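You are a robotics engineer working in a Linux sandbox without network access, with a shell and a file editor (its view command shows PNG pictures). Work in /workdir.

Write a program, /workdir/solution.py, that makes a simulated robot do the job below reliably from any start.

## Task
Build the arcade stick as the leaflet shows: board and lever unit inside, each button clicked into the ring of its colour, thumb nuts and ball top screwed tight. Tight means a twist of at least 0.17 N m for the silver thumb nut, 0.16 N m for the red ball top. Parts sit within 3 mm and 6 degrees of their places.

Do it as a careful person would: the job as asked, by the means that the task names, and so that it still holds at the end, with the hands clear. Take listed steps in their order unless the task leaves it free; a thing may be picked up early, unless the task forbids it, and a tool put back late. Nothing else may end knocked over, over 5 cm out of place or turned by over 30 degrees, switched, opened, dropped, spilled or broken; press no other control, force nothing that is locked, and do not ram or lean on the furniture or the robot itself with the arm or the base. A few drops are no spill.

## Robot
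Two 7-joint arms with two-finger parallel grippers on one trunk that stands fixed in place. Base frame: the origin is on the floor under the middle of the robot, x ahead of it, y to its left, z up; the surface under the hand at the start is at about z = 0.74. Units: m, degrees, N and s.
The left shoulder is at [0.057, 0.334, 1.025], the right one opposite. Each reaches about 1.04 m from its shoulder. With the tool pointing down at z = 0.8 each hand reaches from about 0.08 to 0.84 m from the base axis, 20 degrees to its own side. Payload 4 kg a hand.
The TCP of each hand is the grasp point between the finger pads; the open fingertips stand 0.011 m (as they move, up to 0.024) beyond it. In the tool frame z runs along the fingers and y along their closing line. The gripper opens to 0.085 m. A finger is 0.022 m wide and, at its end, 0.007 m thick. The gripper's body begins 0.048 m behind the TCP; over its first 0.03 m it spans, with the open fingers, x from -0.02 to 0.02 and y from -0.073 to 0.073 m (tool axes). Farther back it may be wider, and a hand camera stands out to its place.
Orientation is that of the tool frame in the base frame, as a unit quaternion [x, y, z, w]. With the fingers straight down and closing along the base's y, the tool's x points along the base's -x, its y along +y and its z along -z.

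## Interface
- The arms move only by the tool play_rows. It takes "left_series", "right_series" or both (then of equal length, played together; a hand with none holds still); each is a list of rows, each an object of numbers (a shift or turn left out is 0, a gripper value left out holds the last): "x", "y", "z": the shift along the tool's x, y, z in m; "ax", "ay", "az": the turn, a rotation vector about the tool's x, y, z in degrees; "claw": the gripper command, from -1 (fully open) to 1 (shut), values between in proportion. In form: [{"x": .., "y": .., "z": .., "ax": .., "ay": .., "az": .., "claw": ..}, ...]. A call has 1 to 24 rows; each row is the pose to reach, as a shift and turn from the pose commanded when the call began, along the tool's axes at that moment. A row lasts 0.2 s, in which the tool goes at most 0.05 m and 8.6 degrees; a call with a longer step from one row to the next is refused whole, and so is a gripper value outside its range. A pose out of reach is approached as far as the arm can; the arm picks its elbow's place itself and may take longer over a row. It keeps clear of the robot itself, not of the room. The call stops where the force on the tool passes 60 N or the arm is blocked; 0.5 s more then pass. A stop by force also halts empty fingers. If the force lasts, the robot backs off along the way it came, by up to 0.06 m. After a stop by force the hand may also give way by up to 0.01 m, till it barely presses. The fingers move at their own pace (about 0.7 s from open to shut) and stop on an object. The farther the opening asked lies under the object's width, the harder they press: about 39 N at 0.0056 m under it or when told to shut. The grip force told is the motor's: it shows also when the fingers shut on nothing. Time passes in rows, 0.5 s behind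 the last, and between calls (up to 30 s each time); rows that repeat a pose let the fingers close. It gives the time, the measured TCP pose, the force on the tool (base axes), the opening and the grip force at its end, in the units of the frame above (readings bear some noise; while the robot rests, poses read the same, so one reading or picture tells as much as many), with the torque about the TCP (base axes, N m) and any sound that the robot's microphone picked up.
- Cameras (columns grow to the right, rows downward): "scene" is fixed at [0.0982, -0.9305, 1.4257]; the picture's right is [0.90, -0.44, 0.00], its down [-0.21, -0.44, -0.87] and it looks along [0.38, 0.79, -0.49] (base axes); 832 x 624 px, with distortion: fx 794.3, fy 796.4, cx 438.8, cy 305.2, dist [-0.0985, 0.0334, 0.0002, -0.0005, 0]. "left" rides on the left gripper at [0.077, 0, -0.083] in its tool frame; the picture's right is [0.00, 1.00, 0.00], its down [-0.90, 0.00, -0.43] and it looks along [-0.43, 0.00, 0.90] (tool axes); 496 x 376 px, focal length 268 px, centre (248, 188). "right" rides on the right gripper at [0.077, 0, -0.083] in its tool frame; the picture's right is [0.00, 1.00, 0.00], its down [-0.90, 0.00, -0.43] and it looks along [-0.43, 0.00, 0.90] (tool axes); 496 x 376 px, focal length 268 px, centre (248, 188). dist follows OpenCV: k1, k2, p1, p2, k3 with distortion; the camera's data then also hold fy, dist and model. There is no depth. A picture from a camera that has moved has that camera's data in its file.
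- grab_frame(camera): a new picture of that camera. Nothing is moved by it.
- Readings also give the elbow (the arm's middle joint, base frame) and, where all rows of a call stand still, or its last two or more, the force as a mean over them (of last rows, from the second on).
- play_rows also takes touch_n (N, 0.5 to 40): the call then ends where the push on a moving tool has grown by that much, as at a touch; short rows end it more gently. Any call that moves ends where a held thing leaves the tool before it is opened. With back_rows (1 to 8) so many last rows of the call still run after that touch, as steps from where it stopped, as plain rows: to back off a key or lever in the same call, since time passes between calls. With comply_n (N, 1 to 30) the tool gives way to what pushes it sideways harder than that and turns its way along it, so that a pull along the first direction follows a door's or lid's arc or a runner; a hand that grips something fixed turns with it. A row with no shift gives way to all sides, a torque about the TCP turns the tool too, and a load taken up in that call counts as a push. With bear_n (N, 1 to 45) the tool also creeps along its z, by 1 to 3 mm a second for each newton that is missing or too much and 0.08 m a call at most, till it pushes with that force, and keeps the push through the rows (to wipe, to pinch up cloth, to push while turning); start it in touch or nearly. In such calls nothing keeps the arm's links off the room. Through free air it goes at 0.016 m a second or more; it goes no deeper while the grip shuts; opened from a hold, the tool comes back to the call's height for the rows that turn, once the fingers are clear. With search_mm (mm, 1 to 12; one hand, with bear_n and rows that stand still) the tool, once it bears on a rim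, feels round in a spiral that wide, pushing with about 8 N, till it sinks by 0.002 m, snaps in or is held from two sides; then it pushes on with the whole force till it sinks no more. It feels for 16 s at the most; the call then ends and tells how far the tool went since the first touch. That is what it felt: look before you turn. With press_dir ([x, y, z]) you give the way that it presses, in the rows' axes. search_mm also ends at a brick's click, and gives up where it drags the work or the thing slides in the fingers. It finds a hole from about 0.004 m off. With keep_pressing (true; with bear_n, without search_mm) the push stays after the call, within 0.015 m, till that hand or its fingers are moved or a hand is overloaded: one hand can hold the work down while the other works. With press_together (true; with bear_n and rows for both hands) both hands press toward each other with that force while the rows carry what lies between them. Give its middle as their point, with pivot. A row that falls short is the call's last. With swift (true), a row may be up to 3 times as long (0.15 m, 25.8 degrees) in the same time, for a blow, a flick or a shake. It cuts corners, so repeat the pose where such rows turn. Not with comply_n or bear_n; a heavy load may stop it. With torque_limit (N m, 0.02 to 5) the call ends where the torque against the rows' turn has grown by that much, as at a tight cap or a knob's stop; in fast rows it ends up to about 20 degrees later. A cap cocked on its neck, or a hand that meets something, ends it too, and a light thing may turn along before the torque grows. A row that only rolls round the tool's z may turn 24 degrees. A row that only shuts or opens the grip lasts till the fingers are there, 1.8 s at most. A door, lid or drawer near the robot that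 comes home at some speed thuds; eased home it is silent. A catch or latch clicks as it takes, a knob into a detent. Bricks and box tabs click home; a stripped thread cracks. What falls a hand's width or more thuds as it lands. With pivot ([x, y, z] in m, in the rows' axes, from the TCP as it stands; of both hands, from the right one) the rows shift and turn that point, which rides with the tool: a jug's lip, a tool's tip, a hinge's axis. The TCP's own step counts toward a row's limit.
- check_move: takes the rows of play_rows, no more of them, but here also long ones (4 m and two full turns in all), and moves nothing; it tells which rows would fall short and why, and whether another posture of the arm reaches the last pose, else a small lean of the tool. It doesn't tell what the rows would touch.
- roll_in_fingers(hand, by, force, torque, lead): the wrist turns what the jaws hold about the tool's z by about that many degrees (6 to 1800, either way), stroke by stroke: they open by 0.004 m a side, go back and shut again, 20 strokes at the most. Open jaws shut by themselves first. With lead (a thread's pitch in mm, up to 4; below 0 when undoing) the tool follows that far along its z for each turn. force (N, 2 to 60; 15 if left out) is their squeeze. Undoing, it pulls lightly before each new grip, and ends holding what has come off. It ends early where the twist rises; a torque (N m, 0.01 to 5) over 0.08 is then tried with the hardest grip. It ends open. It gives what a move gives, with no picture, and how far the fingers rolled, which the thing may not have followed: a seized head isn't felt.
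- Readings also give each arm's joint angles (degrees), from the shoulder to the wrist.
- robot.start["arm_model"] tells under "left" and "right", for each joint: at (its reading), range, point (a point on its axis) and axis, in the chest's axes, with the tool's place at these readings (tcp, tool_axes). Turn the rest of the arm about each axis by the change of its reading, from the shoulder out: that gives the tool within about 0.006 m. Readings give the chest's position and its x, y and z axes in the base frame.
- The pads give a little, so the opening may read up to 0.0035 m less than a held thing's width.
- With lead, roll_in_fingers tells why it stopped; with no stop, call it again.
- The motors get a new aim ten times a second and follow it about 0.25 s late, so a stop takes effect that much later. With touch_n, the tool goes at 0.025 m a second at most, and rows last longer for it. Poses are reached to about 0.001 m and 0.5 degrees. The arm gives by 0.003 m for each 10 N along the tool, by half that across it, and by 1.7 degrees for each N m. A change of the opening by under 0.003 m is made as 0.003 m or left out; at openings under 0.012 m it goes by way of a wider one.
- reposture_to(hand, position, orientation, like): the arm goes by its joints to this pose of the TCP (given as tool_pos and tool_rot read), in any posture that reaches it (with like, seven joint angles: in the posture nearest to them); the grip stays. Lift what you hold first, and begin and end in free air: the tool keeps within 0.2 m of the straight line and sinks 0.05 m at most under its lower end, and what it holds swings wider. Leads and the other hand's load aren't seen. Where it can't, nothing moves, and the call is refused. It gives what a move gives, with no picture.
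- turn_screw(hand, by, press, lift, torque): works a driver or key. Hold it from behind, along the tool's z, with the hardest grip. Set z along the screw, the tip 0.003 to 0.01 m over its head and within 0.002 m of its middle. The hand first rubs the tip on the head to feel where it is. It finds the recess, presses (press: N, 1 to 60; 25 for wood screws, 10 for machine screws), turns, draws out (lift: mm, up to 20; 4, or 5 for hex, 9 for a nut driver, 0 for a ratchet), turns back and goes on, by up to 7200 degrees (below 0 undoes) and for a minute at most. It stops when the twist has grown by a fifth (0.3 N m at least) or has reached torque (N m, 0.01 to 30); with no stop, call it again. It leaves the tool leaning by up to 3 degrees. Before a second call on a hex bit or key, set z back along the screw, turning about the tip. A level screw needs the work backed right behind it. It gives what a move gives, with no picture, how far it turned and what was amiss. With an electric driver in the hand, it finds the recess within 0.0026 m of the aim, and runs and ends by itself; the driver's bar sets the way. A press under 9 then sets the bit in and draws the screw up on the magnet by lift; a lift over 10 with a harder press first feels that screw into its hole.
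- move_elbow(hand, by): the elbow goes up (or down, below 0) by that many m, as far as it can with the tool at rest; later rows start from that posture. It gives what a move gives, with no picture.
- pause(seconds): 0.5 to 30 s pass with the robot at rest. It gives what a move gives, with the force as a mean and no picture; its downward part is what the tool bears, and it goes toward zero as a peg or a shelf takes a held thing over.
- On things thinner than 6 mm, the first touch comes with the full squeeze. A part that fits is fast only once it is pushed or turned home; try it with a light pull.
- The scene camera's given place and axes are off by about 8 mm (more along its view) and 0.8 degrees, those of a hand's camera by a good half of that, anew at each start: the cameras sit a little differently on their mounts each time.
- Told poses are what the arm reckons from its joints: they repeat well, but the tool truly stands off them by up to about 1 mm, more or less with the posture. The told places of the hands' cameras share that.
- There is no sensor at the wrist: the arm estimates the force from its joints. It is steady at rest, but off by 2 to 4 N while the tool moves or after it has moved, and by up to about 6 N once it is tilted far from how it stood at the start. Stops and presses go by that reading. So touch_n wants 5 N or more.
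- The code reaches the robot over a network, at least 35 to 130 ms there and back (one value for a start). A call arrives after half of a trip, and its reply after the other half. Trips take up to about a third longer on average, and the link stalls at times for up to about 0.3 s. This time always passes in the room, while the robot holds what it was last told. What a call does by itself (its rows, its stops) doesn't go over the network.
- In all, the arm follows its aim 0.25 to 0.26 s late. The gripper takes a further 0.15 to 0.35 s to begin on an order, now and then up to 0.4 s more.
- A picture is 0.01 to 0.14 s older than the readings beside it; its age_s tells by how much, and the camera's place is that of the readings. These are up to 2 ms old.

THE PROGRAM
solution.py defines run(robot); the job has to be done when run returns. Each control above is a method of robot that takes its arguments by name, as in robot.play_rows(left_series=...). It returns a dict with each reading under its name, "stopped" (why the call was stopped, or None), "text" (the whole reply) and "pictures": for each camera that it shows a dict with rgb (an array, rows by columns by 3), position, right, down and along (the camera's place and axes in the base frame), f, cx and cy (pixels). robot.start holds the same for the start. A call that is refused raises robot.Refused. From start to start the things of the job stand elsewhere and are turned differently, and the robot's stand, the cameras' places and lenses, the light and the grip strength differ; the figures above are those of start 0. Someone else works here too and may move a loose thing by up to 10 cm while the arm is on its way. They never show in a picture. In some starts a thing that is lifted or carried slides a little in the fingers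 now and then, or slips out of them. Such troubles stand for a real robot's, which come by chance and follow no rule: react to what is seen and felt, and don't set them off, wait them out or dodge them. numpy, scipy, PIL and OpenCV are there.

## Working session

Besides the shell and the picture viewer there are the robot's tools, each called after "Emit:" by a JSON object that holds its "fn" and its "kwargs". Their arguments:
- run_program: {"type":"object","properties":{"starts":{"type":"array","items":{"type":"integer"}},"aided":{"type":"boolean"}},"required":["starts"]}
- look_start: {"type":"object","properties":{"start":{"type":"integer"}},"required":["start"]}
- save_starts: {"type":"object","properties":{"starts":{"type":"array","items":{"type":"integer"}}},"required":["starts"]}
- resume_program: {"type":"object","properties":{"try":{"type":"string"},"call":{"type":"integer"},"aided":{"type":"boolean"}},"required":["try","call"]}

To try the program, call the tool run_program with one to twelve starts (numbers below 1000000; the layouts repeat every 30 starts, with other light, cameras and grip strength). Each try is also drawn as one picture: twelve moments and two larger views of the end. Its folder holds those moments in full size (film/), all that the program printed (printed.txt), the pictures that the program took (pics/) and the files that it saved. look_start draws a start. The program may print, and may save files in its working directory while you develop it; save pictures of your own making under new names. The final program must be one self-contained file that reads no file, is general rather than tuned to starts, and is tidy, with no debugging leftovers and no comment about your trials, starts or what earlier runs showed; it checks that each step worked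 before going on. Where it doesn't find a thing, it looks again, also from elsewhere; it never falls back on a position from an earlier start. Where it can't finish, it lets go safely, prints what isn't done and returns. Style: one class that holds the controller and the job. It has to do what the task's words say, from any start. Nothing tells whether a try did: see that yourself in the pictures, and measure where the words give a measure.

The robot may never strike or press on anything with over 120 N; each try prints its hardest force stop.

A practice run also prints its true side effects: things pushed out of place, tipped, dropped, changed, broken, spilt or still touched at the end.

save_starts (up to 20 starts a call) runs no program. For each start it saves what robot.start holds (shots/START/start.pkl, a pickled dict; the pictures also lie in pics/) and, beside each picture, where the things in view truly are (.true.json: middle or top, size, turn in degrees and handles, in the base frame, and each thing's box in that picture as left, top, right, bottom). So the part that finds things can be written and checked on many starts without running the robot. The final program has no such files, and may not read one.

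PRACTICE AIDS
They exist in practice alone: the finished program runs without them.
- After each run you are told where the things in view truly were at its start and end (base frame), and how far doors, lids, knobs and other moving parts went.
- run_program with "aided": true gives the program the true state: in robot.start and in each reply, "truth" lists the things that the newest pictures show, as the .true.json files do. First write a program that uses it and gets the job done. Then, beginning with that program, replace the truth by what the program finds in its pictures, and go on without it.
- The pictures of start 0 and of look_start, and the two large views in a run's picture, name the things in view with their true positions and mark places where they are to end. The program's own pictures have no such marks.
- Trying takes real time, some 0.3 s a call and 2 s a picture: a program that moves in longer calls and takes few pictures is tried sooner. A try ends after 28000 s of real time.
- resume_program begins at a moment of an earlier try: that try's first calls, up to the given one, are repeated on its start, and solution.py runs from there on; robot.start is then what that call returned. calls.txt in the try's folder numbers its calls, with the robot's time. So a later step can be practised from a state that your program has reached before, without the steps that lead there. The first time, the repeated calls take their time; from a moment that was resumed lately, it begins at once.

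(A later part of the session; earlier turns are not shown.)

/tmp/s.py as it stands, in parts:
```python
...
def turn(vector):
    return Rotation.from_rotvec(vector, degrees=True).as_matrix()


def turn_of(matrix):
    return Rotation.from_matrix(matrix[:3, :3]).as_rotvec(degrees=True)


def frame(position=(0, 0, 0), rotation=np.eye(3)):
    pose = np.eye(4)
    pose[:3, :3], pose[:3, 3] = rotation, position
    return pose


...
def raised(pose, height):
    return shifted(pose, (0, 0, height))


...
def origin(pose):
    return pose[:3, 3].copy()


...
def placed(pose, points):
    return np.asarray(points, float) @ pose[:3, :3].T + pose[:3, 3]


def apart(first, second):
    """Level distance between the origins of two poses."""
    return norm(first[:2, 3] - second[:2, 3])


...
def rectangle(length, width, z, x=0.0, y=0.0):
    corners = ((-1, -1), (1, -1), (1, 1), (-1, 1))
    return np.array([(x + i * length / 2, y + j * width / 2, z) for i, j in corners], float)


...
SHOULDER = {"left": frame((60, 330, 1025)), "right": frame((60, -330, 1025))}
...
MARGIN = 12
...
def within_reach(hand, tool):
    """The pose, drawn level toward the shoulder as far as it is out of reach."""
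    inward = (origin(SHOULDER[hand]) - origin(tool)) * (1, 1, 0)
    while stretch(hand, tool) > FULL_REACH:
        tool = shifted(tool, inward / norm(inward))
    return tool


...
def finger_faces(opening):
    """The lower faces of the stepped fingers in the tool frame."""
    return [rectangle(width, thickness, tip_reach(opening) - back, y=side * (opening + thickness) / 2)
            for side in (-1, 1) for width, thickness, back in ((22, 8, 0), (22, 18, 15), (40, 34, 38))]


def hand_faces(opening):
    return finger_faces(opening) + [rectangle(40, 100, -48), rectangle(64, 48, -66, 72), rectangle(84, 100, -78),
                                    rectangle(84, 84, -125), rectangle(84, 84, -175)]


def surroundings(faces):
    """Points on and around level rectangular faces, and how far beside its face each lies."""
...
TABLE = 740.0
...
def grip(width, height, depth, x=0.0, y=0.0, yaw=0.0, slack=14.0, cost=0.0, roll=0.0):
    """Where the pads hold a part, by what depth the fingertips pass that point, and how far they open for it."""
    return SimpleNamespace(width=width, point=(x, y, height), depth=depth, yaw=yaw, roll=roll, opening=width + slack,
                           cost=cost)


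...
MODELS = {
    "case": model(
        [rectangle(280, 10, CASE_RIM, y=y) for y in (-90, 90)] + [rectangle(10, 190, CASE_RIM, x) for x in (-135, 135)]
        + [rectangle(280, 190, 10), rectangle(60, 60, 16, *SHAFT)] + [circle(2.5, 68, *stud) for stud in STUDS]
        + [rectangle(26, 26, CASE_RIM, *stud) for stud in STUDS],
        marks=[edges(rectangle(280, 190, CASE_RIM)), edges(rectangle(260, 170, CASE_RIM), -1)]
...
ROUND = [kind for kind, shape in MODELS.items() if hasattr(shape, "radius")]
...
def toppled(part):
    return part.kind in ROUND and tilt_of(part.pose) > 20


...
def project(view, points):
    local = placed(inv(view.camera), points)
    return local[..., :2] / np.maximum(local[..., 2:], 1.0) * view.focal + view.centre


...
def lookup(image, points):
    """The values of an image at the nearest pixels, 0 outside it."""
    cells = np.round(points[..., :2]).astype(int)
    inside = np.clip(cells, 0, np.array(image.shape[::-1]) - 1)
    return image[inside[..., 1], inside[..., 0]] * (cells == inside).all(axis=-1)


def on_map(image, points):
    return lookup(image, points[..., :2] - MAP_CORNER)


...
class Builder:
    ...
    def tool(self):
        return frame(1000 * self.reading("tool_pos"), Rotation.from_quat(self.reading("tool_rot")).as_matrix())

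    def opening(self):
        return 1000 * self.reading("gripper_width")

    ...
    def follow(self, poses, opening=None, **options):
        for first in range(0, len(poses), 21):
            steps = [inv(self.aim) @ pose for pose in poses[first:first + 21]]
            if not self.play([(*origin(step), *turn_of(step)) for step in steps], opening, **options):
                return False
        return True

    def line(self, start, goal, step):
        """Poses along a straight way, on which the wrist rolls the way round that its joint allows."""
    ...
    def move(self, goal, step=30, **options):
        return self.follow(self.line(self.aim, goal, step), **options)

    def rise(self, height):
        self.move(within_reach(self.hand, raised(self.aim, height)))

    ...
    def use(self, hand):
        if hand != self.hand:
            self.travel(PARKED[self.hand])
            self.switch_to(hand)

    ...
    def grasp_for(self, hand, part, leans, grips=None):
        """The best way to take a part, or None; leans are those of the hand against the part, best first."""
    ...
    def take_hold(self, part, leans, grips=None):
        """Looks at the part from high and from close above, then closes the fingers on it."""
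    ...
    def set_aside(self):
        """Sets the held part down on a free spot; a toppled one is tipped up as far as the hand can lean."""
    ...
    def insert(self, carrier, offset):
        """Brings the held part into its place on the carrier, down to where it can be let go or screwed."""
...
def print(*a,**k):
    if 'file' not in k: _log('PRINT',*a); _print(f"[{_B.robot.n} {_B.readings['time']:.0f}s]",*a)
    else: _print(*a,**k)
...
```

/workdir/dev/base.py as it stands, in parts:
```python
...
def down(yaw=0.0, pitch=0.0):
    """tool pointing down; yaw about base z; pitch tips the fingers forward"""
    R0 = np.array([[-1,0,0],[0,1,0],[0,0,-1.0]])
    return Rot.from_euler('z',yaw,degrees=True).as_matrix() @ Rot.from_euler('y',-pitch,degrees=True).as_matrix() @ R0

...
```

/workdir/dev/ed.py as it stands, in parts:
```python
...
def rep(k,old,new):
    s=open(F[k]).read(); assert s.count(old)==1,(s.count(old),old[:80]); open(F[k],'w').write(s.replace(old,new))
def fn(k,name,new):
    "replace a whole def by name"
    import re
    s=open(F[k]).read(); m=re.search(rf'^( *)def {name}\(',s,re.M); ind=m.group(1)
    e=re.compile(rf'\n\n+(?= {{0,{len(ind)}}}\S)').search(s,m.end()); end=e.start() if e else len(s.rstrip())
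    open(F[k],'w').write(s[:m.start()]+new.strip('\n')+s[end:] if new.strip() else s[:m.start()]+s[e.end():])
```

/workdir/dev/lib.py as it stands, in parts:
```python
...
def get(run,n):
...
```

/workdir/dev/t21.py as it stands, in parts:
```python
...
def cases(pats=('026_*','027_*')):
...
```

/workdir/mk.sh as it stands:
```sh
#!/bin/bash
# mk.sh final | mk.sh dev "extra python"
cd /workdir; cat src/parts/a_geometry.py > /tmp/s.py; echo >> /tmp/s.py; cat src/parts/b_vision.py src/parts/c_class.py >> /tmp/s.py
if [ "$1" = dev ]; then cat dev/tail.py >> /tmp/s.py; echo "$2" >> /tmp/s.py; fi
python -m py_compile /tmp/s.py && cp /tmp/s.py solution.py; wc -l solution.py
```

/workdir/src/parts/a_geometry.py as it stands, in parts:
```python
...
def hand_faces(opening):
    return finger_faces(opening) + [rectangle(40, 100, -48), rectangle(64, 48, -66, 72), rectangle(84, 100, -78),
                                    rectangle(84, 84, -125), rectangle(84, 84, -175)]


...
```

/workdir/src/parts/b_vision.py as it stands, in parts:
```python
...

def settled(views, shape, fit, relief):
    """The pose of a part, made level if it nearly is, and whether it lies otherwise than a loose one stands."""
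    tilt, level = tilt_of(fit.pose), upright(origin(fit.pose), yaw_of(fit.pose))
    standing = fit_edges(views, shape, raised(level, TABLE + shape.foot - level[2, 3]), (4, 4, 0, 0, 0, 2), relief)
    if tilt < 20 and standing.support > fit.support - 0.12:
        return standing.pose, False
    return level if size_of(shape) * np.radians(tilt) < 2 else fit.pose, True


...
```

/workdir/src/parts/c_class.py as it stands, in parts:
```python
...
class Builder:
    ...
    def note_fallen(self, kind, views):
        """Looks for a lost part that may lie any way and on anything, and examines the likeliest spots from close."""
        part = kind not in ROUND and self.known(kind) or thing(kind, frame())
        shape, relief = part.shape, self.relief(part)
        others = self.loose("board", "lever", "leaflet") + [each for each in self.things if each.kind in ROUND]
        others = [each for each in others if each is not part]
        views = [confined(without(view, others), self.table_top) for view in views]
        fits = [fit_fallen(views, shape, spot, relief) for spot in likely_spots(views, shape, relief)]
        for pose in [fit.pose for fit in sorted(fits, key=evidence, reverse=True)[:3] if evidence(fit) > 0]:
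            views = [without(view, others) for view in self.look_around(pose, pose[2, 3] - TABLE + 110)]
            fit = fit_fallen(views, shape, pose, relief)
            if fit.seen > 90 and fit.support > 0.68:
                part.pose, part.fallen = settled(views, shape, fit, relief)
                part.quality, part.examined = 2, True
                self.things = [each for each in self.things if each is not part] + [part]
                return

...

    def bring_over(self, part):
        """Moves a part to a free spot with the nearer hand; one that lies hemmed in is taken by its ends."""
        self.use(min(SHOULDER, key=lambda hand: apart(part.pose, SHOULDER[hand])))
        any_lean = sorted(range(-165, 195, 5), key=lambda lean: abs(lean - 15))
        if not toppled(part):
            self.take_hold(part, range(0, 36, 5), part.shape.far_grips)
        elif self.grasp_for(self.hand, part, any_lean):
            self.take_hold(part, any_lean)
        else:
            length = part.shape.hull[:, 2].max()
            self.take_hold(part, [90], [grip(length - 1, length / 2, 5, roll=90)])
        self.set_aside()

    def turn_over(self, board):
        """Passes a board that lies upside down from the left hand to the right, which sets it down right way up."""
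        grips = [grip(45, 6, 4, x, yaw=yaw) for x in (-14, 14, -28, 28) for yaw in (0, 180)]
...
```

Emit:
{"fn": "run_program", "kwargs": {"starts": [0,2,4,6,9,12,15,16,18,20,21,22], "aided": true}}

```text
start 0: the program ran to its end; ended at 231 s after 117 calls; force stops 0; side effects: fight yellow2 on the floor; picture: runs/054_start0/film.png
truly, at the start (base frame, m): arcade stick case middle [0.662, 0.246, 0.774], turned -95.0 degrees; encoder board middle [0.542, 0.486, 0.745], turned 58.0 degrees; lever unit middle [0.551, 0.667, 0.78], turned -63.0 degrees; top panel middle [0.732, 0.568, 0.764], turned -90.0 degrees; shaft cover middle [0.524, 0.012, 0.754], turned -73.0 degrees; dust washer middle [0.688, -0.016, 0.754], turned -90.0 degrees; silver thumb nut middle [0.501, 0.394, 0.746], turned 180.0 degrees; silver thumb nut middle [0.498, 0.074, 0.746], turned 87.0 degrees; silver thumb nut middle [0.479, 0.028, 0.746], turned -56.0 degrees; silver thumb nut middle [0.679, 0.07, 0.746], turned 117.0 degrees; red arcade button middle [0.532, 0.321, 0.755], turned 169.0 degrees; yellow arcade button middle [0.426, -0.041, 0.755], turned 93.0 degrees; green arcade button middle [0.636, -0.278, 0.755], turned -26.0 degrees; blue arcade button middle [0.538, -0.034, 0.755], turned 177.0 degrees; red arcade button middle [0.501, 0.143, 0.755], turned 158.0 degrees; yellow arcade button middle [0.491, -0.264, 0.755], turned 13.0 degrees
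truly, at the end (base frame, m): 
100 [(101, 0)]; 47 [(72, 180)]; 100 [(207, 0)]; 47 [(27, 83)]; 47 []; 100 [];

start 2: the program ran to its end; ended at 249 s after 130 calls; force stops 0; side effects: fight yellow2 on the floor; fight green2 on the floor; picture: runs/054_start2/film.png
truly, at the start (base frame, m): arcade stick case middle [0.607, 0.258, 0.774], turned -84.0 degrees; encoder board middle [0.439, 0.497, 0.745], turned -83.0 degrees; lever unit middle [0.428, 0.663, 0.78], turned -25.0 degrees; top panel middle [0.621, 0.562, 0.764], turned -82.0 degrees; shaft cover middle [0.751, -0.064, 0.754], turned 119.0 degrees; dust washer middle [0.624, 0.068, 0.754], turned -73.0 degrees; silver thumb nut middle [0.408, 0.332, 0.746], turned -36.0 degrees; silver thumb nut middle [0.554, 0.042, 0.746], turned 68.0 degrees; silver thumb nut middle [0.741, 0.305, 0.746], turned -4.0 degrees; silver thumb nut middle [0.473, 0.216, 0.746], turned 138.0 degrees; red arcade button middle [0.595, -0.091, 0.755], turned 68.0 degrees; yellow arcade button middle [0.486, 0.031, 0.755], turned 132.0 degrees; green arcade button middle [0.427, 0.145, 0.755], turned -174.0 degrees; blue arcade button middle [0.605, -0.007, 0.755], turned -5.0 degrees; red arcade button middle [0.805, 0.044, 0.755], turned -61.0 degrees; yellow arcade button middle [0.548, -0.309, 0.755], turned 61.0 degrees
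truly, at the end (base frame, m): 
47 [(135, 83)]; 100 [(117, 127)]; 47 []; 100 []; 100 []; 100 []; 47 [];

start 4: the program ran to its end; ended at 240 s after 130 calls; force stops 0; side effects: none; picture: runs/054_start4/film.png
truly, at the start (base frame, m): arcade stick case middle [0.588, 0.114, 0.774], turned 90.0 degrees; encoder board middle [0.451, 0.378, 0.745], turned 64.0 degrees; lever unit middle [0.482, 0.512, 0.78], turned -168.0 degrees; top panel middle [0.639, 0.464, 0.764], turned -100.0 degrees; shaft cover middle [0.51, -0.075, 0.754], turned -151.0 degrees; dust washer middle [0.648, -0.14, 0.754], turned -70.0 degrees; silver thumb nut middle [0.606, 0.355, 0.746], turned 121.0 degrees; silver thumb nut middle [0.411, 0.1, 0.746], turned 82.0 degrees; silver thumb nut middle [0.75, 0.246, 0.746], turned 146.0 degrees; silver thumb nut middle [0.441, -0.084, 0.746], turned -170.0 degrees; red arcade button middle [0.431, -0.159, 0.755], turned -80.0 degrees; yellow arcade button middle [0.414, -0.016, 0.755], turned -107.0 degrees; green arcade button middle [0.482, -0.263, 0.755], turned -18.0 degrees; blue arcade button middle [0.406, -0.239, 0.755], turned 62.0 degrees; red arcade button middle [0.792, -0.264, 0.755], turned -74.0 degrees; yellow arcade button middle [0.574, -0.088, 0.755], turned -138.0 degrees
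truly, at the end (base frame, m): arcade stick case middle [0.588, 0.114, 0.774], turned 90.0 degrees; encoder board middle [0.451, 0.378, 0.745], turned 64.0 degrees; lever unit middle [0.482, 0.512, 0.78], turned -168.0 degrees; top panel middle [0.639, 0.464, 0.764], turned -100.0 degrees; shaft cover middle [0.51, -0.075, 0.754], turned -151.0 degrees; silver thumb nut middle [0.411, 0.1, 0.746], turned 82.0 degrees; silver thumb nut middle [0.441, -0.084, 0.746], turned -170.0 degrees; red arcade button middle [0.53, -0.049, 0.756], turned -75.0 degrees; green arcade button middle [0.588, -0.177, 0.755], turned -125.0 degrees; blue arcade button middle [0.519, -0.223, 0.755], turned 61.0 degrees; green arcade button middle [0.499, -0.366, 0.755], turned -145.0 degrees; blue arcade button middle [0.633, -0.345, 0.755], turned 128.0 degrees; small white button middle [0.431, 0.148, 0.755], turned -170.0 degrees; small white button middle [0.608, -0.369, 0.755], turned -113.0 degrees; red ball top middle [0.651, -0.226, 0.756], turned -100.0 degrees; wooden panel rest middle [0.643, 0.492, 0.751], turned -100.0 degrees
47 [(102, 83)]; 47 [(249, 84)]; 100 [(67, 180)]; 47 [(55, 180)]; 100 [(115, 0)]; 47 [(93, 180)]; 100 [(131, 0)];

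start 6: the program ran to its end; ended at 211 s after 115 calls; force stops 0; side effects: none; picture: runs/054_start6/film.png
truly, at the start (base frame, m): arcade stick case middle [0.634, 0.272, 0.774], turned -91.0 degrees; encoder board middle [0.449, 0.596, 0.745], turned -36.0 degrees; lever unit middle [0.454, 0.726, 0.78], turned 154.0 degrees; top panel middle [0.637, 0.611, 0.764], turned -92.0 degrees; shaft cover middle [0.502, 0.066, 0.754], turned 134.0 degrees; dust washer middle [0.712, 0.071, 0.754], turned -68.0 degrees; silver thumb nut middle [0.423, 0.202, 0.746], turned -8.0 degrees; silver thumb nut middle [0.417, 0.297, 0.746], turned -46.0 degrees; silver thumb nut middle [0.447, 0.13, 0.746], turned -26.0 degrees; silver thumb nut middle [0.475, 0.4, 0.746], turned 177.0 degrees; red arcade button middle [0.474, 0.331, 0.755], turned -28.0 degrees; yellow arcade button middle [0.7, -0.009, 0.755], turned -59.0 degrees; green arcade button middle [0.571, -0.185, 0.755], turned -92.0 degrees; blue arcade button middle [0.522, -0.132, 0.755], turned 17.0 degrees; red arcade button middle [0.56, 0.042, 0.755], turned 82.0 degrees; yellow arcade button middle [0.822, -0.08, 0.755], turned -54.0 degrees
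truly, at the end (base frame, m): arcade stick case middle [0.634, 0.272, 0.774], turned -91.0 degrees; shaft cover middle [0.502, 0.066, 0.754], turned 134.0 degrees; dust washer middle [0.712, 0.071, 0.754], turned -68.0 degrees; yellow arcade button middle [0.666, -0.054, 0.755], turned -79.0 degrees; green arcade button middle [0.613, -0.037, 0.756], turned -12.0 degrees; blue arcade button middle [0.611, -0.087, 0.756], turned -72.0 degrees; red arcade button middle [0.574, -0.029, 0.756], turned 128.0 degrees; yellow arcade button middle [0.822, -0.08, 0.755], turned -54.0 degrees; green arcade button middle [0.598, -0.154, 0.756], turned -43.0 degrees; blue arcade button middle [0.563, -0.058, 0.755], turned 102.0 degrees; small white button middle [0.652, -0.107, 0.755], turned 164.0 degrees; small white button middle [0.777, 0.028, 0.755], turned 72.0 degrees; red ball top middle [0.64, 0.06, 0.756], turned -80.0 degrees; washer stand middle [0.712, 0.071, 0.748], turned -68.0 degrees
100 []; 47 []; 47 []; 47 []; 100 []; 47 [];

start 9: the program ran to its end; ended at 216 s after 115 calls; force stops 0; side effects: fight green1 on the floor; picture: runs/054_start9/film.png
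truly, at the start (base frame, m): arcade stick case middle [0.556, 0.266, 0.774], turned -82.0 degrees; encoder board middle [0.388, 0.489, 0.745], turned -78.0 degrees; lever unit middle [0.384, 0.63, 0.78], turned -10.0 degrees; top panel middle [0.538, 0.61, 0.764], turned -84.0 degrees; shaft cover middle [0.554, -0.229, 0.754], turned 160.0 degrees; dust washer middle [0.735, 0.096, 0.754], turned -79.0 degrees; silver thumb nut middle [0.319, 0.509, 0.746], turned -3.0 degrees; silver thumb nut middle [0.396, 0.331, 0.746], turned -177.0 degrees; silver thumb nut middle [0.417, 0.083, 0.746], turned 129.0 degrees; silver thumb nut middle [0.393, 0.188, 0.746], turned -90.0 degrees; red arcade button middle [0.476, 0.028, 0.755], turned -19.0 degrees; yellow arcade button middle [0.533, -0.061, 0.755], turned 50.0 degrees; green arcade button middle [0.362, 0.047, 0.755], turned -123.0 degrees; blue arcade button middle [0.398, -0.076, 0.755], turned -112.0 degrees; red arcade button middle [0.54, -0.15, 0.755], turned 125.0 degrees; yellow arcade button middle [0.655, 0.035, 0.755], turned 13.0 degrees
truly, at the end (base frame, m): arcade stick case middle [0.556, 0.266, 0.774], turned -82.0 degrees; encoder board middle [0.388, 0.489, 0.745], turned -78.0 degrees; lever unit middle [0.384, 0.63, 0.78], turned -10.0 degrees; top panel middle [0.538, 0.61, 0.764], turned -84.0 degrees; shaft cover middle [0.554, -0.229, 0.754], turned 160.0 degrees; dust washer middle [0.735, 0.096, 0.754], turned -79.0 degrees; silver thumb nut middle [0.319, 0.509, 0.746], turned -3.0 degrees; silver thumb nut middle [0.396, 0.331, 0.746], turned -177.0 degrees; silver thumb nut middle [0.417, 0.083, 0.746], turned 129.0 degrees; silver thumb nut middle [0.393, 0.188, 0.746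], turned -90.0 degrees; red arcade button middle [0.545, 0.092, 0.756], turned -154.0 degrees; yellow arcade button middle [0.791, -0.349, 0.756], turned 33.0 degrees; blue arcade button middle [0.451, -0.105, 0.756], turned -156.0 degrees; red arcade button middle [0.522, -0.071, 0.756], turned 99.0 degrees; yellow arcade button middle [0.757, 0.037, 0.755], turned 6.0 degrees; green arcade button middle [0.347, 0.15, 0.755], turned -4.0 degrees
100 [(122, 83)]; 100 [(314, 83)]; 100 [(276, 0)]; 47 [(19, 85)]; 100 [(102, 83)]; 100 [(141, 0)];

start 12: the program ran to its end; ended at 145 s after 75 calls; force stops 0; side effects: none; picture: runs/054_start12/film.png
truly, at the start (base frame, m): arcade stick case middle [0.544, 0.221, 0.774], turned -86.0 degrees; encoder board middle [0.431, 0.428, 0.745], turned -97.0 degrees; lever unit middle [0.369, 0.636, 0.78], turned -169.0 degrees; top panel middle [0.549, 0.539, 0.764], turned -95.0 degrees; shaft cover middle [0.705, -0.127, 0.754], turned -140.0 degrees; dust washer middle [0.633, -0.009, 0.754], turned -72.0 degrees; silver thumb nut middle [0.334, 0.557, 0.746], turned -70.0 degrees; silver thumb nut middle [0.386, 0.119, 0.746], turned -79.0 degrees; silver thumb nut middle [0.359, -0.104, 0.746], turned 99.0 degrees; silver thumb nut middle [0.34, 0.216, 0.746], turned 144.0 degrees; red arcade button middle [0.499, -0.039, 0.755], turned -168.0 degrees; yellow arcade button middle [0.454, -0.287, 0.755], turned -98.0 degrees; green arcade button middle [0.391, -0.22, 0.755], turned -25.0 degrees; blue arcade button middle [0.639, -0.308, 0.755], turned -154.0 degrees; red arcade button middle [0.73, -0.227, 0.755], turned 139.0 degrees; yellow arcade button middle [0.491, -0.224, 0.755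], turned -156.0 degrees
truly, at the end (base frame, m): arcade stick case middle [0.544, 0.221, 0.774], turned -86.0 degrees; encoder board middle [0.431, 0.428, 0.745], turned -97.0 degrees; lever unit middle [0.369, 0.636, 0.78], turned -169.0 degrees; top panel middle [0.549, 0.539, 0.764], turned -95.0 degrees; shaft cover middle [0.705, -0.127, 0.754], turned -140.0 degrees; dust washer middle [0.633, -0.009, 0.754], turned -72.0 degrees; silver thumb nut middle [0.334, 0.557, 0.746], turned -70.0 degrees; silver thumb nut middle [0.386, 0.119, 0.746], turned -79.0 degrees; silver thumb nut middle [0.359, -0.104, 0.746], turned 99.0 degrees; silver thumb nut middle [0.34, 0.216, 0.746], turned 144.0 degrees; red arcade button middle [0.591, -0.068, 0.755], turned 15.0 degrees; yellow arcade button middle [0.393, -0.341, 0.755], turned 21.0 degrees; green arcade button middle [0.521, -0.084, 0.755], turned -31.0 degrees; blue arcade button middle [0.639, -0.308, 0.755], turned -154.0 degrees; red arcade button middle [0.73, -0.227, 0.755], turned 139.0 degrees; yellow arcade button middle [0.493, -0.195, 0.756], turned 160.0 degrees
47 [(44, 180)]; 47 [(150, 0), (41, 83)]; 47 [(128, 0)];

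start 15: the program ran to its end; ended at 204 s after 114 calls; force stops 0; side effects: none; picture: runs/054_start15/film.png
truly, at the start (base frame, m): arcade stick case middle [0.584, 0.264, 0.774], turned 92.0 degrees; encoder board middle [0.379, 0.525, 0.745], turned 7.0 degrees; lever unit middle [0.365, 0.65, 0.78], turned 31.0 degrees; top panel middle [0.537, 0.581, 0.764], turned -84.0 degrees; shaft cover middle [0.475, -0.017, 0.754], turned -18.0 degrees; dust washer middle [0.53, 0.017, 0.754], turned -92.0 degrees; silver thumb nut middle [0.377, 0.447, 0.746], turned 101.0 degrees; silver thumb nut middle [0.434, 0.338, 0.746], turned 79.0 degrees; silver thumb nut middle [0.394, 0.089, 0.746], turned -164.0 degrees; silver thumb nut middle [0.367, 0.23, 0.746], turned -155.0 degrees; red arcade button middle [0.733, 0.003, 0.755], turned -173.0 degrees; yellow arcade button middle [0.444, 0.111, 0.755], turned -25.0 degrees; green arcade button middle [0.599, -0.007, 0.755], turned -54.0 degrees; blue arcade button middle [0.445, -0.134, 0.755], turned 44.0 degrees; red arcade button middle [0.386, 0.297, 0.755], turned -151.0 degrees; yellow arcade button middle [0.408, 0.171, 0.755], turned 157.0 degrees
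truly, at the end (base frame, m): 
47 [(162, 0)]; 47 [(20, 83)]; 47 []; 100 []; 100 []; 47 [];

start 16: the program ran to its end; ended at 214 s after 115 calls; force stops 0; side effects: none; picture: runs/054_start16/film.png
truly, at the start (base frame, m): arcade stick case middle [0.62, 0.207, 0.774], turned -88.0 degrees; encoder board middle [0.398, 0.437, 0.745], turned 75.0 degrees; lever unit middle [0.37, 0.603, 0.78], turned -3.0 degrees; top panel middle [0.607, 0.513, 0.764], turned -85.0 degrees; shaft cover middle [0.686, -0.115, 0.754], turned -148.0 degrees; dust washer middle [0.711, 0.007, 0.754], turned -89.0 degrees; silver thumb nut middle [0.457, 0.304, 0.746], turned -151.0 degrees; silver thumb nut middle [0.506, -0.058, 0.746], turned -60.0 degrees; silver thumb nut middle [0.373, 0.256, 0.746], turned -103.0 degrees; silver thumb nut middle [0.468, 0.457, 0.746], turned -179.0 degrees; red arcade button middle [0.438, 0.112, 0.755], turned 27.0 degrees; yellow arcade button middle [0.445, 0.016, 0.755], turned 1.0 degrees; green arcade button middle [0.651, -0.198, 0.755], turned -166.0 degrees; blue arcade button middle [0.598, -0.26, 0.755], turned 9.0 degrees; red arcade button middle [0.408, 0.188, 0.755], turned -42.0 degrees; yellow arcade button middle [0.633, -0.117, 0.755], turned -71.0 degrees
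truly, at the end (base frame, m): 
100 [(117, 83)]; 100 [(72, 180)]; 47 [(71, 83)]; 47 []; 100 []; 100 [];

start 18: the program ran to its end; ended at 198 s after 106 calls; force stops 0; side effects: fight red2 is still touched; picture: runs/054_start18/film.png
truly, at the start (base frame, m): arcade stick case middle [0.569, 0.323, 0.774], turned -88.0 degrees; encoder board middle [0.411, 0.652, 0.745], turned 175.0 degrees; lever unit middle [0.383, 0.746, 0.78], turned -157.0 degrees; top panel middle [0.588, 0.63, 0.764], turned -88.0 degrees; shaft cover middle [0.431, -0.135, 0.754], turned 48.0 degrees; dust washer middle [0.713, 0.123, 0.754], turned -64.0 degrees; silver thumb nut middle [0.385, 0.406, 0.746], turned 63.0 degrees; silver thumb nut middle [0.411, 0.488, 0.746], turned 129.0 degrees; silver thumb nut middle [0.571, 0.107, 0.746], turned -148.0 degrees; silver thumb nut middle [0.459, 0.057, 0.746], turned 31.0 degrees; red arcade button middle [0.423, 0.211, 0.755], turned -12.0 degrees; yellow arcade button middle [0.694, -0.013, 0.755], turned 99.0 degrees; green arcade button middle [0.637, -0.021, 0.755], turned 100.0 degrees; blue arcade button middle [0.518, -0.103, 0.755], turned -161.0 degrees; red arcade button middle [0.436, 0.149, 0.755], turned -102.0 degrees; yellow arcade button middle [0.679, -0.09, 0.755], turned -87.0 degrees
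truly, at the end (base frame, m): arcade stick case middle [0.569, 0.323, 0.774], turned -88.0 degrees; encoder board middle [0.411, 0.652, 0.745], turned 175.0 degrees; lever unit middle [0.383, 0.746, 0.78], turned -157.0 degrees; top panel middle [0.588, 0.63, 0.764], turned -88.0 degrees; shaft cover middle [0.431, -0.135, 0.754], turned 48.0 degrees; dust washer middle [0.713, 0.123, 0.754], turned -64.0 degrees; silver thumb nut middle [0.385, 0.406, 0.746], turned 63.0 degrees; silver thumb nut middle [0.411, 0.488, 0.746], turned 129.0 degrees; silver thumb nut middle [0.572, 0.108, 0.746], turned -149.0 degrees; silver thumb nut middle [0.459, 0.057, 0.746], turned 31.0 degrees; red arcade button middle [0.443, 0.263, 0.756], turned -44.0 degrees; yellow arcade button middle [0.583, -0.173, 0.755], turned 98.0 degrees; green arcade button middle [0.652, -0.061, 0.756], turned 61.0 degrees; blue arcade button middle [0.47, -0.104, 0.756], turned -132.0 degrees; red arcade button middle [0.695, -0.061, 0.756], turned -143.0 degrees; yellow arcade button middle [0.679, -0.091, 0.755], turned -86.0 degrees
47 [(114, 83)]; 47 [(125, 0)]; 47 [(46, 83)]; 47 [(117, 83)]; 100 [(262, 83)];

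start 20: the program ran to its end; ended at 219 s after 117 calls; force stops 0; side effects: none; picture: runs/054_start20/film.png
truly, at the start (base frame, m): arcade stick case middle [0.559, 0.182, 0.774], turned -81.0 degrees; encoder board middle [0.426, 0.375, 0.745], turned 39.0 degrees; lever unit middle [0.383, 0.523, 0.78], turned -29.0 degrees; top panel middle [0.575, 0.511, 0.764], turned -82.0 degrees; shaft cover middle [0.762, 0.03, 0.754], turned 46.0 degrees; dust washer middle [0.587, -0.01, 0.754], turned -64.0 degrees; silver thumb nut middle [0.394, 0.144, 0.746], turned 85.0 degrees; silver thumb nut middle [0.707, 0.158, 0.746], turned 118.0 degrees; silver thumb nut middle [0.52, -0.037, 0.746], turned -23.0 degrees; silver thumb nut middle [0.396, 0.284, 0.746], turned -132.0 degrees; red arcade button middle [0.497, -0.219, 0.755], turned 61.0 degrees; yellow arcade button middle [0.389, 0.21, 0.755], turned 99.0 degrees; green arcade button middle [0.68, -0.126, 0.755], turned -141.0 degrees; blue arcade button middle [0.406, 0.056, 0.755], turned -124.0 degrees; red arcade button middle [0.477, -0.146, 0.755], turned 5.0 degrees; yellow arcade button middle [0.544, -0.303, 0.755], turned -178.0 degrees
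truly, at the end (base frame, m): 
47 []; 100 []; 100 []; 47 []; 47 []; 47 [];

start 21: the program ran to its end; ended at 175 s after 93 calls; force stops 0; side effects: none; picture: runs/054_start21/film.png
truly, at the start (base frame, m): arcade stick case middle [0.526, 0.257, 0.774], turned -83.0 degrees; encoder board middle [0.376, 0.471, 0.745], turned 177.0 degrees; lever unit middle [0.345, 0.625, 0.78], turned -25.0 degrees; top panel middle [0.532, 0.562, 0.764], turned -79.0 degrees; shaft cover middle [0.606, -0.21, 0.754], turned -128.0 degrees; dust washer middle [0.543, -0.012, 0.754], turned -114.0 degrees; silver thumb nut middle [0.364, 0.286, 0.746], turned 103.0 degrees; silver thumb nut middle [0.348, 0.163, 0.746], turned 90.0 degrees; silver thumb nut middle [0.613, 0.075, 0.746], turned -23.0 degrees; silver thumb nut middle [0.355, 0.218, 0.746], turned -173.0 degrees; red arcade button middle [0.369, 0.037, 0.755], turned -83.0 degrees; yellow arcade button middle [0.466, -0.106, 0.755], turned 1.0 degrees; green arcade button middle [0.498, 0.068, 0.755], turned -8.0 degrees; blue arcade button middle [0.426, 0.027, 0.755], turned -175.0 degrees; red arcade button middle [0.443, -0.286, 0.755], turned -41.0 degrees; yellow arcade button middle [0.504, -0.202, 0.755], turned 93.0 degrees
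truly, at the end (base frame, m): arcade stick case middle [0.526, 0.257, 0.774], turned -83.0 degrees; encoder board middle [0.376, 0.471, 0.745], turned 177.0 degrees; lever unit middle [0.345, 0.625, 0.78], turned -25.0 degrees; top panel middle [0.532, 0.562, 0.764], turned -79.0 degrees; shaft cover middle [0.614, -0.193, 0.747], turned 156.0 degrees; dust washer middle [0.533, -0.002, 0.761], turned -149.0 degrees; silver thumb nut middle [0.364, 0.286, 0.746], turned 103.0 degrees; silver thumb nut middle [0.348, 0.163, 0.746], turned 90.0 degrees; silver thumb nut middle [0.613, 0.075, 0.746], turned -23.0 degrees; silver thumb nut middle [0.355, 0.218, 0.746], turned -173.0 degrees; red arcade button middle [0.369, 0.037, 0.755], turned -83.0 degrees; yellow arcade button middle [0.642, 0.053, 0.755], turned -82.0 degrees; green arcade button middle [0.523, 0.026, 0.756], turned 22.0 degrees; blue arcade button middle [0.405, -0.035, 0.755], turned -174.0 degrees; red arcade button middle [0.6, -0.227, 0.756], turned 43.0 degrees; yellow arcade button middle [0.491, -0.175, 0.756], turned 34.0 degrees
100 [(202, 180)]; 47 [(22, 83)]; 47 [(108, 84)]; 47 [(71, 83)];

start 22: the program ran to its end; ended at 202 s after 106 calls; force stops 0; side effects: none; picture: runs/054_start22/film.png
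truly, at the start (base frame, m): arcade stick case middle [0.676, 0.164, 0.774], turned -88.0 degrees; encoder board middle [0.659, 0.379, 0.745], turned 14.0 degrees; lever unit middle [0.533, 0.638, 0.78], turned -154.0 degrees; top panel middle [0.723, 0.501, 0.764], turned -92.0 degrees; shaft cover middle [0.48, 0.08, 0.754], turned -117.0 degrees; dust washer middle [0.717, -0.03, 0.754], turned -96.0 degrees; silver thumb nut middle [0.514, 0.387, 0.746], turned 128.0 degrees; silver thumb nut middle [0.416, 0.044, 0.746], turned 124.0 degrees; silver thumb nut middle [0.499, 0.151, 0.746], turned 133.0 degrees; silver thumb nut middle [0.485, 0.218, 0.746], turned 99.0 degrees; red arcade button middle [0.413, -0.241, 0.755], turned -7.0 degrees; yellow arcade button middle [0.557, -0.268, 0.755], turned 143.0 degrees; green arcade button middle [0.51, -0.041, 0.755], turned 39.0 degrees; blue arcade button middle [0.43, -0.138, 0.755], turned -148.0 degrees; red arcade button middle [0.563, -0.116, 0.755], turned 122.0 degrees; yellow arcade button middle [0.573, -0.021, 0.755], turned 1.0 degrees
truly, at the end (base frame, m): arcade stick case middle [0.676, 0.164, 0.774], turned -88.0 degrees; encoder board middle [0.659, 0.379, 0.745], turned 14.0 degrees; lever unit middle [0.533, 0.638, 0.78], turned -154.0 degrees; top panel middle [0.723, 0.501, 0.764], turned -92.0 degrees; shaft cover middle [0.48, 0.08, 0.754], turned -117.0 degrees; dust washer middle [0.717, -0.03, 0.754], turned -96.0 degrees; silver thumb nut middle [0.514, 0.387, 0.746], turned 128.0 degrees; silver thumb nut middle [0.416, 0.044, 0.746], turned 124.0 degrees; silver thumb nut middle [0.499, 0.151, 0.746], turned 133.0 degrees; silver thumb nut middle [0.485, 0.218, 0.746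], turned 99.0 degrees; yellow arcade button middle [0.634, -0.137, 0.756], turned 145.0 degrees; green arcade button middle [0.46, -0.065, 0.755], turned 109.0 degrees; blue arcade button middle [0.568, -0.171, 0.755], turned -169.0 degrees; red arcade button middle [0.447, -0.26, 0.756], turned 94.0 degrees; yellow arcade button middle [0.468, -0.119, 0.755], turned 7.0 degrees; green arcade button middle [0.481, 0.032, 0.755], turned -125.0 degrees
47 [(85, 83)]; 47 [(103, 180)]; 100 [(75, 0)]; 100 [(215, 83)]; 47 [(125, 0)];
```

```bash
cd /workdir && cp -r src/parts src/parts_053 && cat dev/ed.py dev/t24.py
```

```text
F={k:f'/workdir/src/parts/{n}.py' for k,n in dict(a='a_geometry',b='b_vision',c='c_class').items()}
def rep(k,old,new):
    s=open(F[k]).read(); assert s.count(old)==1,(s.count(old),old[:80]); open(F[k],'w').write(s.replace(old,new))
def fn(k,name,new):
    "replace a whole def by name"
    import re
    s=open(F[k]).read(); m=re.search(rf'^( *)def {name}\(',s,re.M); ind=m.group(1)
    e=re.compile(rf'\n\n+(?= {{0,{len(ind)}}}\S)').search(s,m.end()); end=e.start() if e else len(s.rstrip())
    open(F[k],'w').write(s[:m.start()]+new.strip('\n')+s[end:] if new.strip() else s[:m.start()]+s[e.end():])
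# offline test of note_fallen's logic
import sys; sys.path.insert(0,'/workdir/dev')
from t21 import *
from multiprocessing import Pool
cv2.setNumThreads(1)
def top_of(c):
    f=glob.glob(f'/workdir/runs/027_start{c.run[9:]}/step2.pkl')
    f=f or [g for g in glob.glob('/workdir/runs/02[45]*/step0.pkl') if int(g.split('start')[1].split('/')[0])%30==int(c.run[9:])%30]
    if f:
        d=pickle.load(open(f[0],'rb'))[1]; r=relief_of([SimpleNamespace(**t,shape=MODELS[t['kind']]) for t in d['things']])>TABLE
        return cv2.morphologyEx(np.uint8(d['table_top']|r),cv2.MORPH_CLOSE,np.ones((61,61),np.uint8))>0
    t=np.zeros(MAP_SIZE[::-1],bool); t[300:1450,200:700]=1; return t
def one(c):
    shape=MODELS[c.kind]; out=f'{c.run[2]}_{c.run[-2:]} {c.n} {c.kind[:6]} t{c.tilt} z{c.c[2]-740:.0f}'; t0=time.time()
    mid=(0,0,np.vstack(shape.solids)[:,2].max()/2); vs=[get(c.run,n) for n in c.wide]
    things=[t for t in vs[0].things if t.kind!=c.kind or c.kind in ROUND]; relief=relief_of(things); others=[t for t in things if t.kind in ROUND or t.kind in("board","lever","leaflet") and not t.fitted]
    vs=[confined(without(v,others),top_of(c)) for v in vs]
    spots=likely_spots(vs,shape,relief); ks=[k for k,p in enumerate(spots) if norm(p[:2,3]-c.c[:2])<20][:1]
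    fits=sorted((fit_fallen(vs,shape,p,relief) for p in spots),key=evidence,reverse=True)
    k=next((k for k,f in enumerate(fits) if norm(placed(f.pose,mid)-c.c)<20),None)
    if k is None: return out+f' MISSED spot{ks} of {len(spots)}'
    g=fits[k]; f=fit_fallen([without(get(c.run,n),others) for n in c.close],shape,g.pose,relief); e=norm(placed(f.pose,mid)-c.c)
    ok=k<3 and evidence(g)>0 and f.seen>90 and f.support>.68 and e<2 and abs(tilt_of(f.pose)-c.tilt)<6
    return out+f' spot{ks} k{k} ev{evidence(g):.0f} | e{e:.1f} t{tilt_of(f.pose):.0f} n{f.seen} s{f.support:.2f} {time.time()-t0:.0f}s '+('ok' if ok else 'BAD')
if __name__=='__main__':
    cs=[c for c in cases() if len(sys.argv)<2 or any(k in c.kind for k in sys.argv[1:])]
    with Pool(2) as p: R=p.map(one,sorted(cs,key=lambda c:c.kind),1)
    print('\n'.join(r for r in R if not r.endswith('ok') or ' k0 ' not in r)); print(sum(r.endswith('ok') for r in R),'of',len(R)); open('/tmp/t24.txt','w').write('\n'.join(R))
```

```bash
cd /workdir && cat > dev/e45.py <<'E'
import sys; sys.path.insert(0,'/workdir/dev')
from ed import *
fn('c','travel','''
    def heights_along(self, way, opening):
        """The heights at which hand and load clear everything on a way; a load is kept low for as long as it can be."""
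        points = surroundings(hand_faces(self.opening()) + finger_faces(opening or 0))[0]
        if self.held:
            outline = np.vstack(self.held.part.shape.solids) * (1, 1, 0)
            points = np.vstack([points, placed(self.held.pose, surroundings([outline])[0])])
        relief, needs = self.relief(), [way[0][2, 3], way[-1][2, 3]]
        for pose in [way[0], *self.line(way[0], way[-1], MARGIN)]:
            under = placed(pose, points)
            ground = np.maximum(on_map(relief, under), TABLE + 35)
            needs.insert(-1, pose[2, 3] + MARGIN + (ground - under[:, 2]).max())
        rows_ahead = np.linspace(0, len(way) - 1, len(needs)) - np.arange(len(way))[:, None]
        return np.max(needs - (20 if self.held else 0) * np.maximum(rows_ahead - 1.5, 0), axis=1)

    def travel(self, goal, opening=None):
        """Goes up as far as is needed, then across, then down."""
        goal = within_reach(self.hand, goal)
        way = [self.aim, *self.line(self.aim, goal, 38)]
        lifts = self.heights_along(way, opening) - [pose[2, 3] for pose in way]
        way = list(map(raised, way, lifts)) + [raised(goal, up) for up in np.arange(lifts[-1], 0, -28)[1:]]
        if lifts[0] > 3:
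            self.rise(lifts[0])
        if not self.follow([within_reach(self.hand, pose) for pose in way[1:]] + [goal, goal], opening):
            self.knocks += bool(self.readings["stopped"])
            raise (RuntimeError if self.knocks < 2 else LookupError)(f"the {self.hand} hand was held up on its way")
        miss = inv(self.aim) @ self.tool()
        self.aim = self.aim @ frame(0.3 * origin(miss), turn(0.3 * turn_of(miss)))
''')
fn('c','bring_over','''
    def bring_over(self, part):
        """Moves a part to a free spot, with the nearer hand if it can; one that lies hemmed in is taken by its ends."""
        ways = [(range(0, 61, 5), part.shape.far_grips)]
        if toppled(part):
            length = part.shape.hull[:, 2].max()
            ways = [(sorted(range(-165, 195, 5), key=lambda lean: abs(lean - 15)), None),
                    ([90], [grip(length - 1, length / 2, 5, roll=90)])]
        for way, hand in product(ways, sorted(SHOULDER, key=lambda hand: apart(part.pose, SHOULDER[hand]))):
            if self.grasp_for(hand, part, *way):
                self.use(hand)
                self.take_hold(part, *way)
                return self.set_aside()
        self.miss(part, "lies where neither hand can take it")
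''')
rep('a','''rectangle(84, 84, -125), rectangle(84, 84, -175)]''','''*(rectangle(84, 84, -back) for back in (125, 175, 225))]''')
rep('b','''def settled(''','''def shows_colour(views, shape, pose):
    """Whether a view shows a round part's colour in the middle of where it is thought to lie."""
    middle = placed(pose, (shape.hull + shape.hull.mean(axis=0)) / 2)
    return max(lookup(view.masks[shape.patches[0][0]], project(view, middle)).mean() for view in views) > 0.15


def settled(''')
rep('c','''if fit.seen > 90 and fit.support > 0.68:''','''if fit.seen > 90 and fit.support > 0.68 and (kind not in ROUND or shows_colour(views, shape, fit.pose)):''')
E
python dev/e45.py && cat > dev/t63.py <<'E'
import sys; sys.path.insert(0,'/workdir/dev')
from t21 import *
for c in sorted(cases(),key=lambda c:c.kind):
    if c.kind not in ROUND: continue
    shape=MODELS[c.kind]; pose=frame(c.c-shape.hull.mean(0))
    middle = placed(pose, (shape.hull + shape.hull.mean(axis=0)) / 2)
    print(c.kind[:5],round(max(lookup(v.masks[shape.patches[0][0]], project(v, middle)).mean() for v in [get(c.run,n) for n in c.close]),2),end=' | ')
for ns,p in (((695,697,699),(697,-66,750)),((742,744,746),(658,-212,745))):
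    shape=MODELS['green button']; middle=placed(frame(p), (shape.hull + shape.hull.mean(axis=0)) / 2)
    print([lookup(v.masks['green'], project(v, middle)).mean() for v in [get('053_start323',n) for n in ns]])
E
OMP_NUM_THREADS=1 python dev/t63.py; awk 'length>120' src/parts/*.py
```

```text
blue  1.0 | blue  1.0 | cover 1.0 | cover 1.0 | cover 1.0 | green 1.0 | green 1.0 | nut 0.98 | nut 1.0 | nut 1.0 | nut 1.0 | nut 0.97 | nut 0.98 | nut 1.0 | nut 1.0 | nut 0.91 | nut 1.0 | nut 0.98 | nut 1.0 | nut 0.66 | nut 1.0 | red b 1.0 | red b 1.0 | red b 0.99 | red b 0.99 | washe 1.0 | yello 1.0 | yello 0.96 | yello 0.99 | [np.float64(0.0), np.float64(0.0), np.float64(0.0)]
[np.float64(0.0), np.float64(0.0), np.float64(0.0)]
```

```bash
cd /workdir && python - <<'E'
import glob,re,numpy as np
n=0
for f in sorted(glob.glob('runs/0[45]*/log.txt')):
    for l in open(f):
        if 'travel/rise/move ' in l:
            n+=1
            e=np.array(re.search(r' e \[(.*?)\]',l).group(1).split(),float)
            if (np.linalg.norm(e)>6 or 'STOP' in l) and 'held thing' not in l: print(f[5:18],l[:200].strip())
print(n)
E
```

```text
042_start234/ 510 887s l place/fetch/bring_over/use/travel/rise/move 5 [610.9  38.4 963.6] y109 l0 e [-0.1 -0.1 -6.4] F [ 1.1  0.9 -0.6] Tz -0.2 w0.0 g40 J44
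045_start253/ 389 778s l place/fetch/take_hold/travel/rise/move 2 [682.6 168.7 871.3] y-76 l1 e [-2.3  0.2 -7.8] F [ 0.1 -0.9 -0.5] Tz -0.31 w0.0 g35 J-99
045_start259/ 364 715s l place/fetch/bring_over/set_aside/straighten_arm/travel/rise/move 9 [427.4 139.2 904.3] y90 l30 e [  -2.5   -0.3 -145.7] F [-0.2 -1.1  0.5] Tz 0.12 w34.0 g0 J175
050_start310/ 538 975s l place/fetch/take_hold/travel/rise/move 2 [641.5 102.2 871.5] y-167 l0 e [-0.6  1.2 -7.6] F [ 0.  -0.3 -1.6] Tz -0.02 w0.0 g33 J-15
050_start310/ 541 978s l look_around/look_from/travel/rise/move 3 [648.6  -2.6 934.1] y180 l0 e [-0.8  0.8 -5.9] F [-0.5  0.6 -1.1] Tz -0.06 w47.6 g0 J-20
4217
```

```bash
cd /workdir && cat > dev/e46.py <<'E'
import sys; sys.path.insert(0,'/workdir/dev')
from ed import *
fn('c','travel','''
    def travel(self, goal, opening=None):
        """Goes up as far as is needed, then across, then down."""
        goal = within_reach(self.hand, goal)
        across = [self.aim, *self.line(self.aim, goal, 38)]
        lifts = self.heights_along(across, opening) - [pose[2, 3] for pose in across]
        down = [raised(goal, lift) for lift in np.arange(lifts[-1], 0, -28)[1:]]
        top, *way = [within_reach(self.hand, pose) for pose in (*map(raised, across, lifts), *down, goal, goal)]
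        if lifts[0] > 3 and not self.move(top):
            way = self.line(self.aim, top, 30) + way
        if not self.follow(way, opening):
            self.knocks += bool(self.readings["stopped"])
            raise (RuntimeError if self.knocks < 2 else LookupError)(f"the {self.hand} hand was held up on its way")
        miss = inv(self.aim) @ self.tool()
        self.aim = self.aim @ frame(0.3 * origin(miss), turn(0.3 * turn_of(miss)))
''')
rep('b','for view in views) > 0.15','for view in views) > 0.25')
E
python dev/e46.py; awk 'length>120' src/parts/*.py; ./mk.sh dev ""
```

```text
1491 solution.py
```

```bash
cd /workdir && python - <<'E'
import sys; sys.path.insert(0,'/workdir/dev')
from ed import *
rep('c','if lifts[0] > 3 and not self.move(top):','if norm(origin(top) - origin(self.aim)) > 3 and not self.move(top):')
E
./mk.sh dev ""
```

```text
1491 solution.py
```

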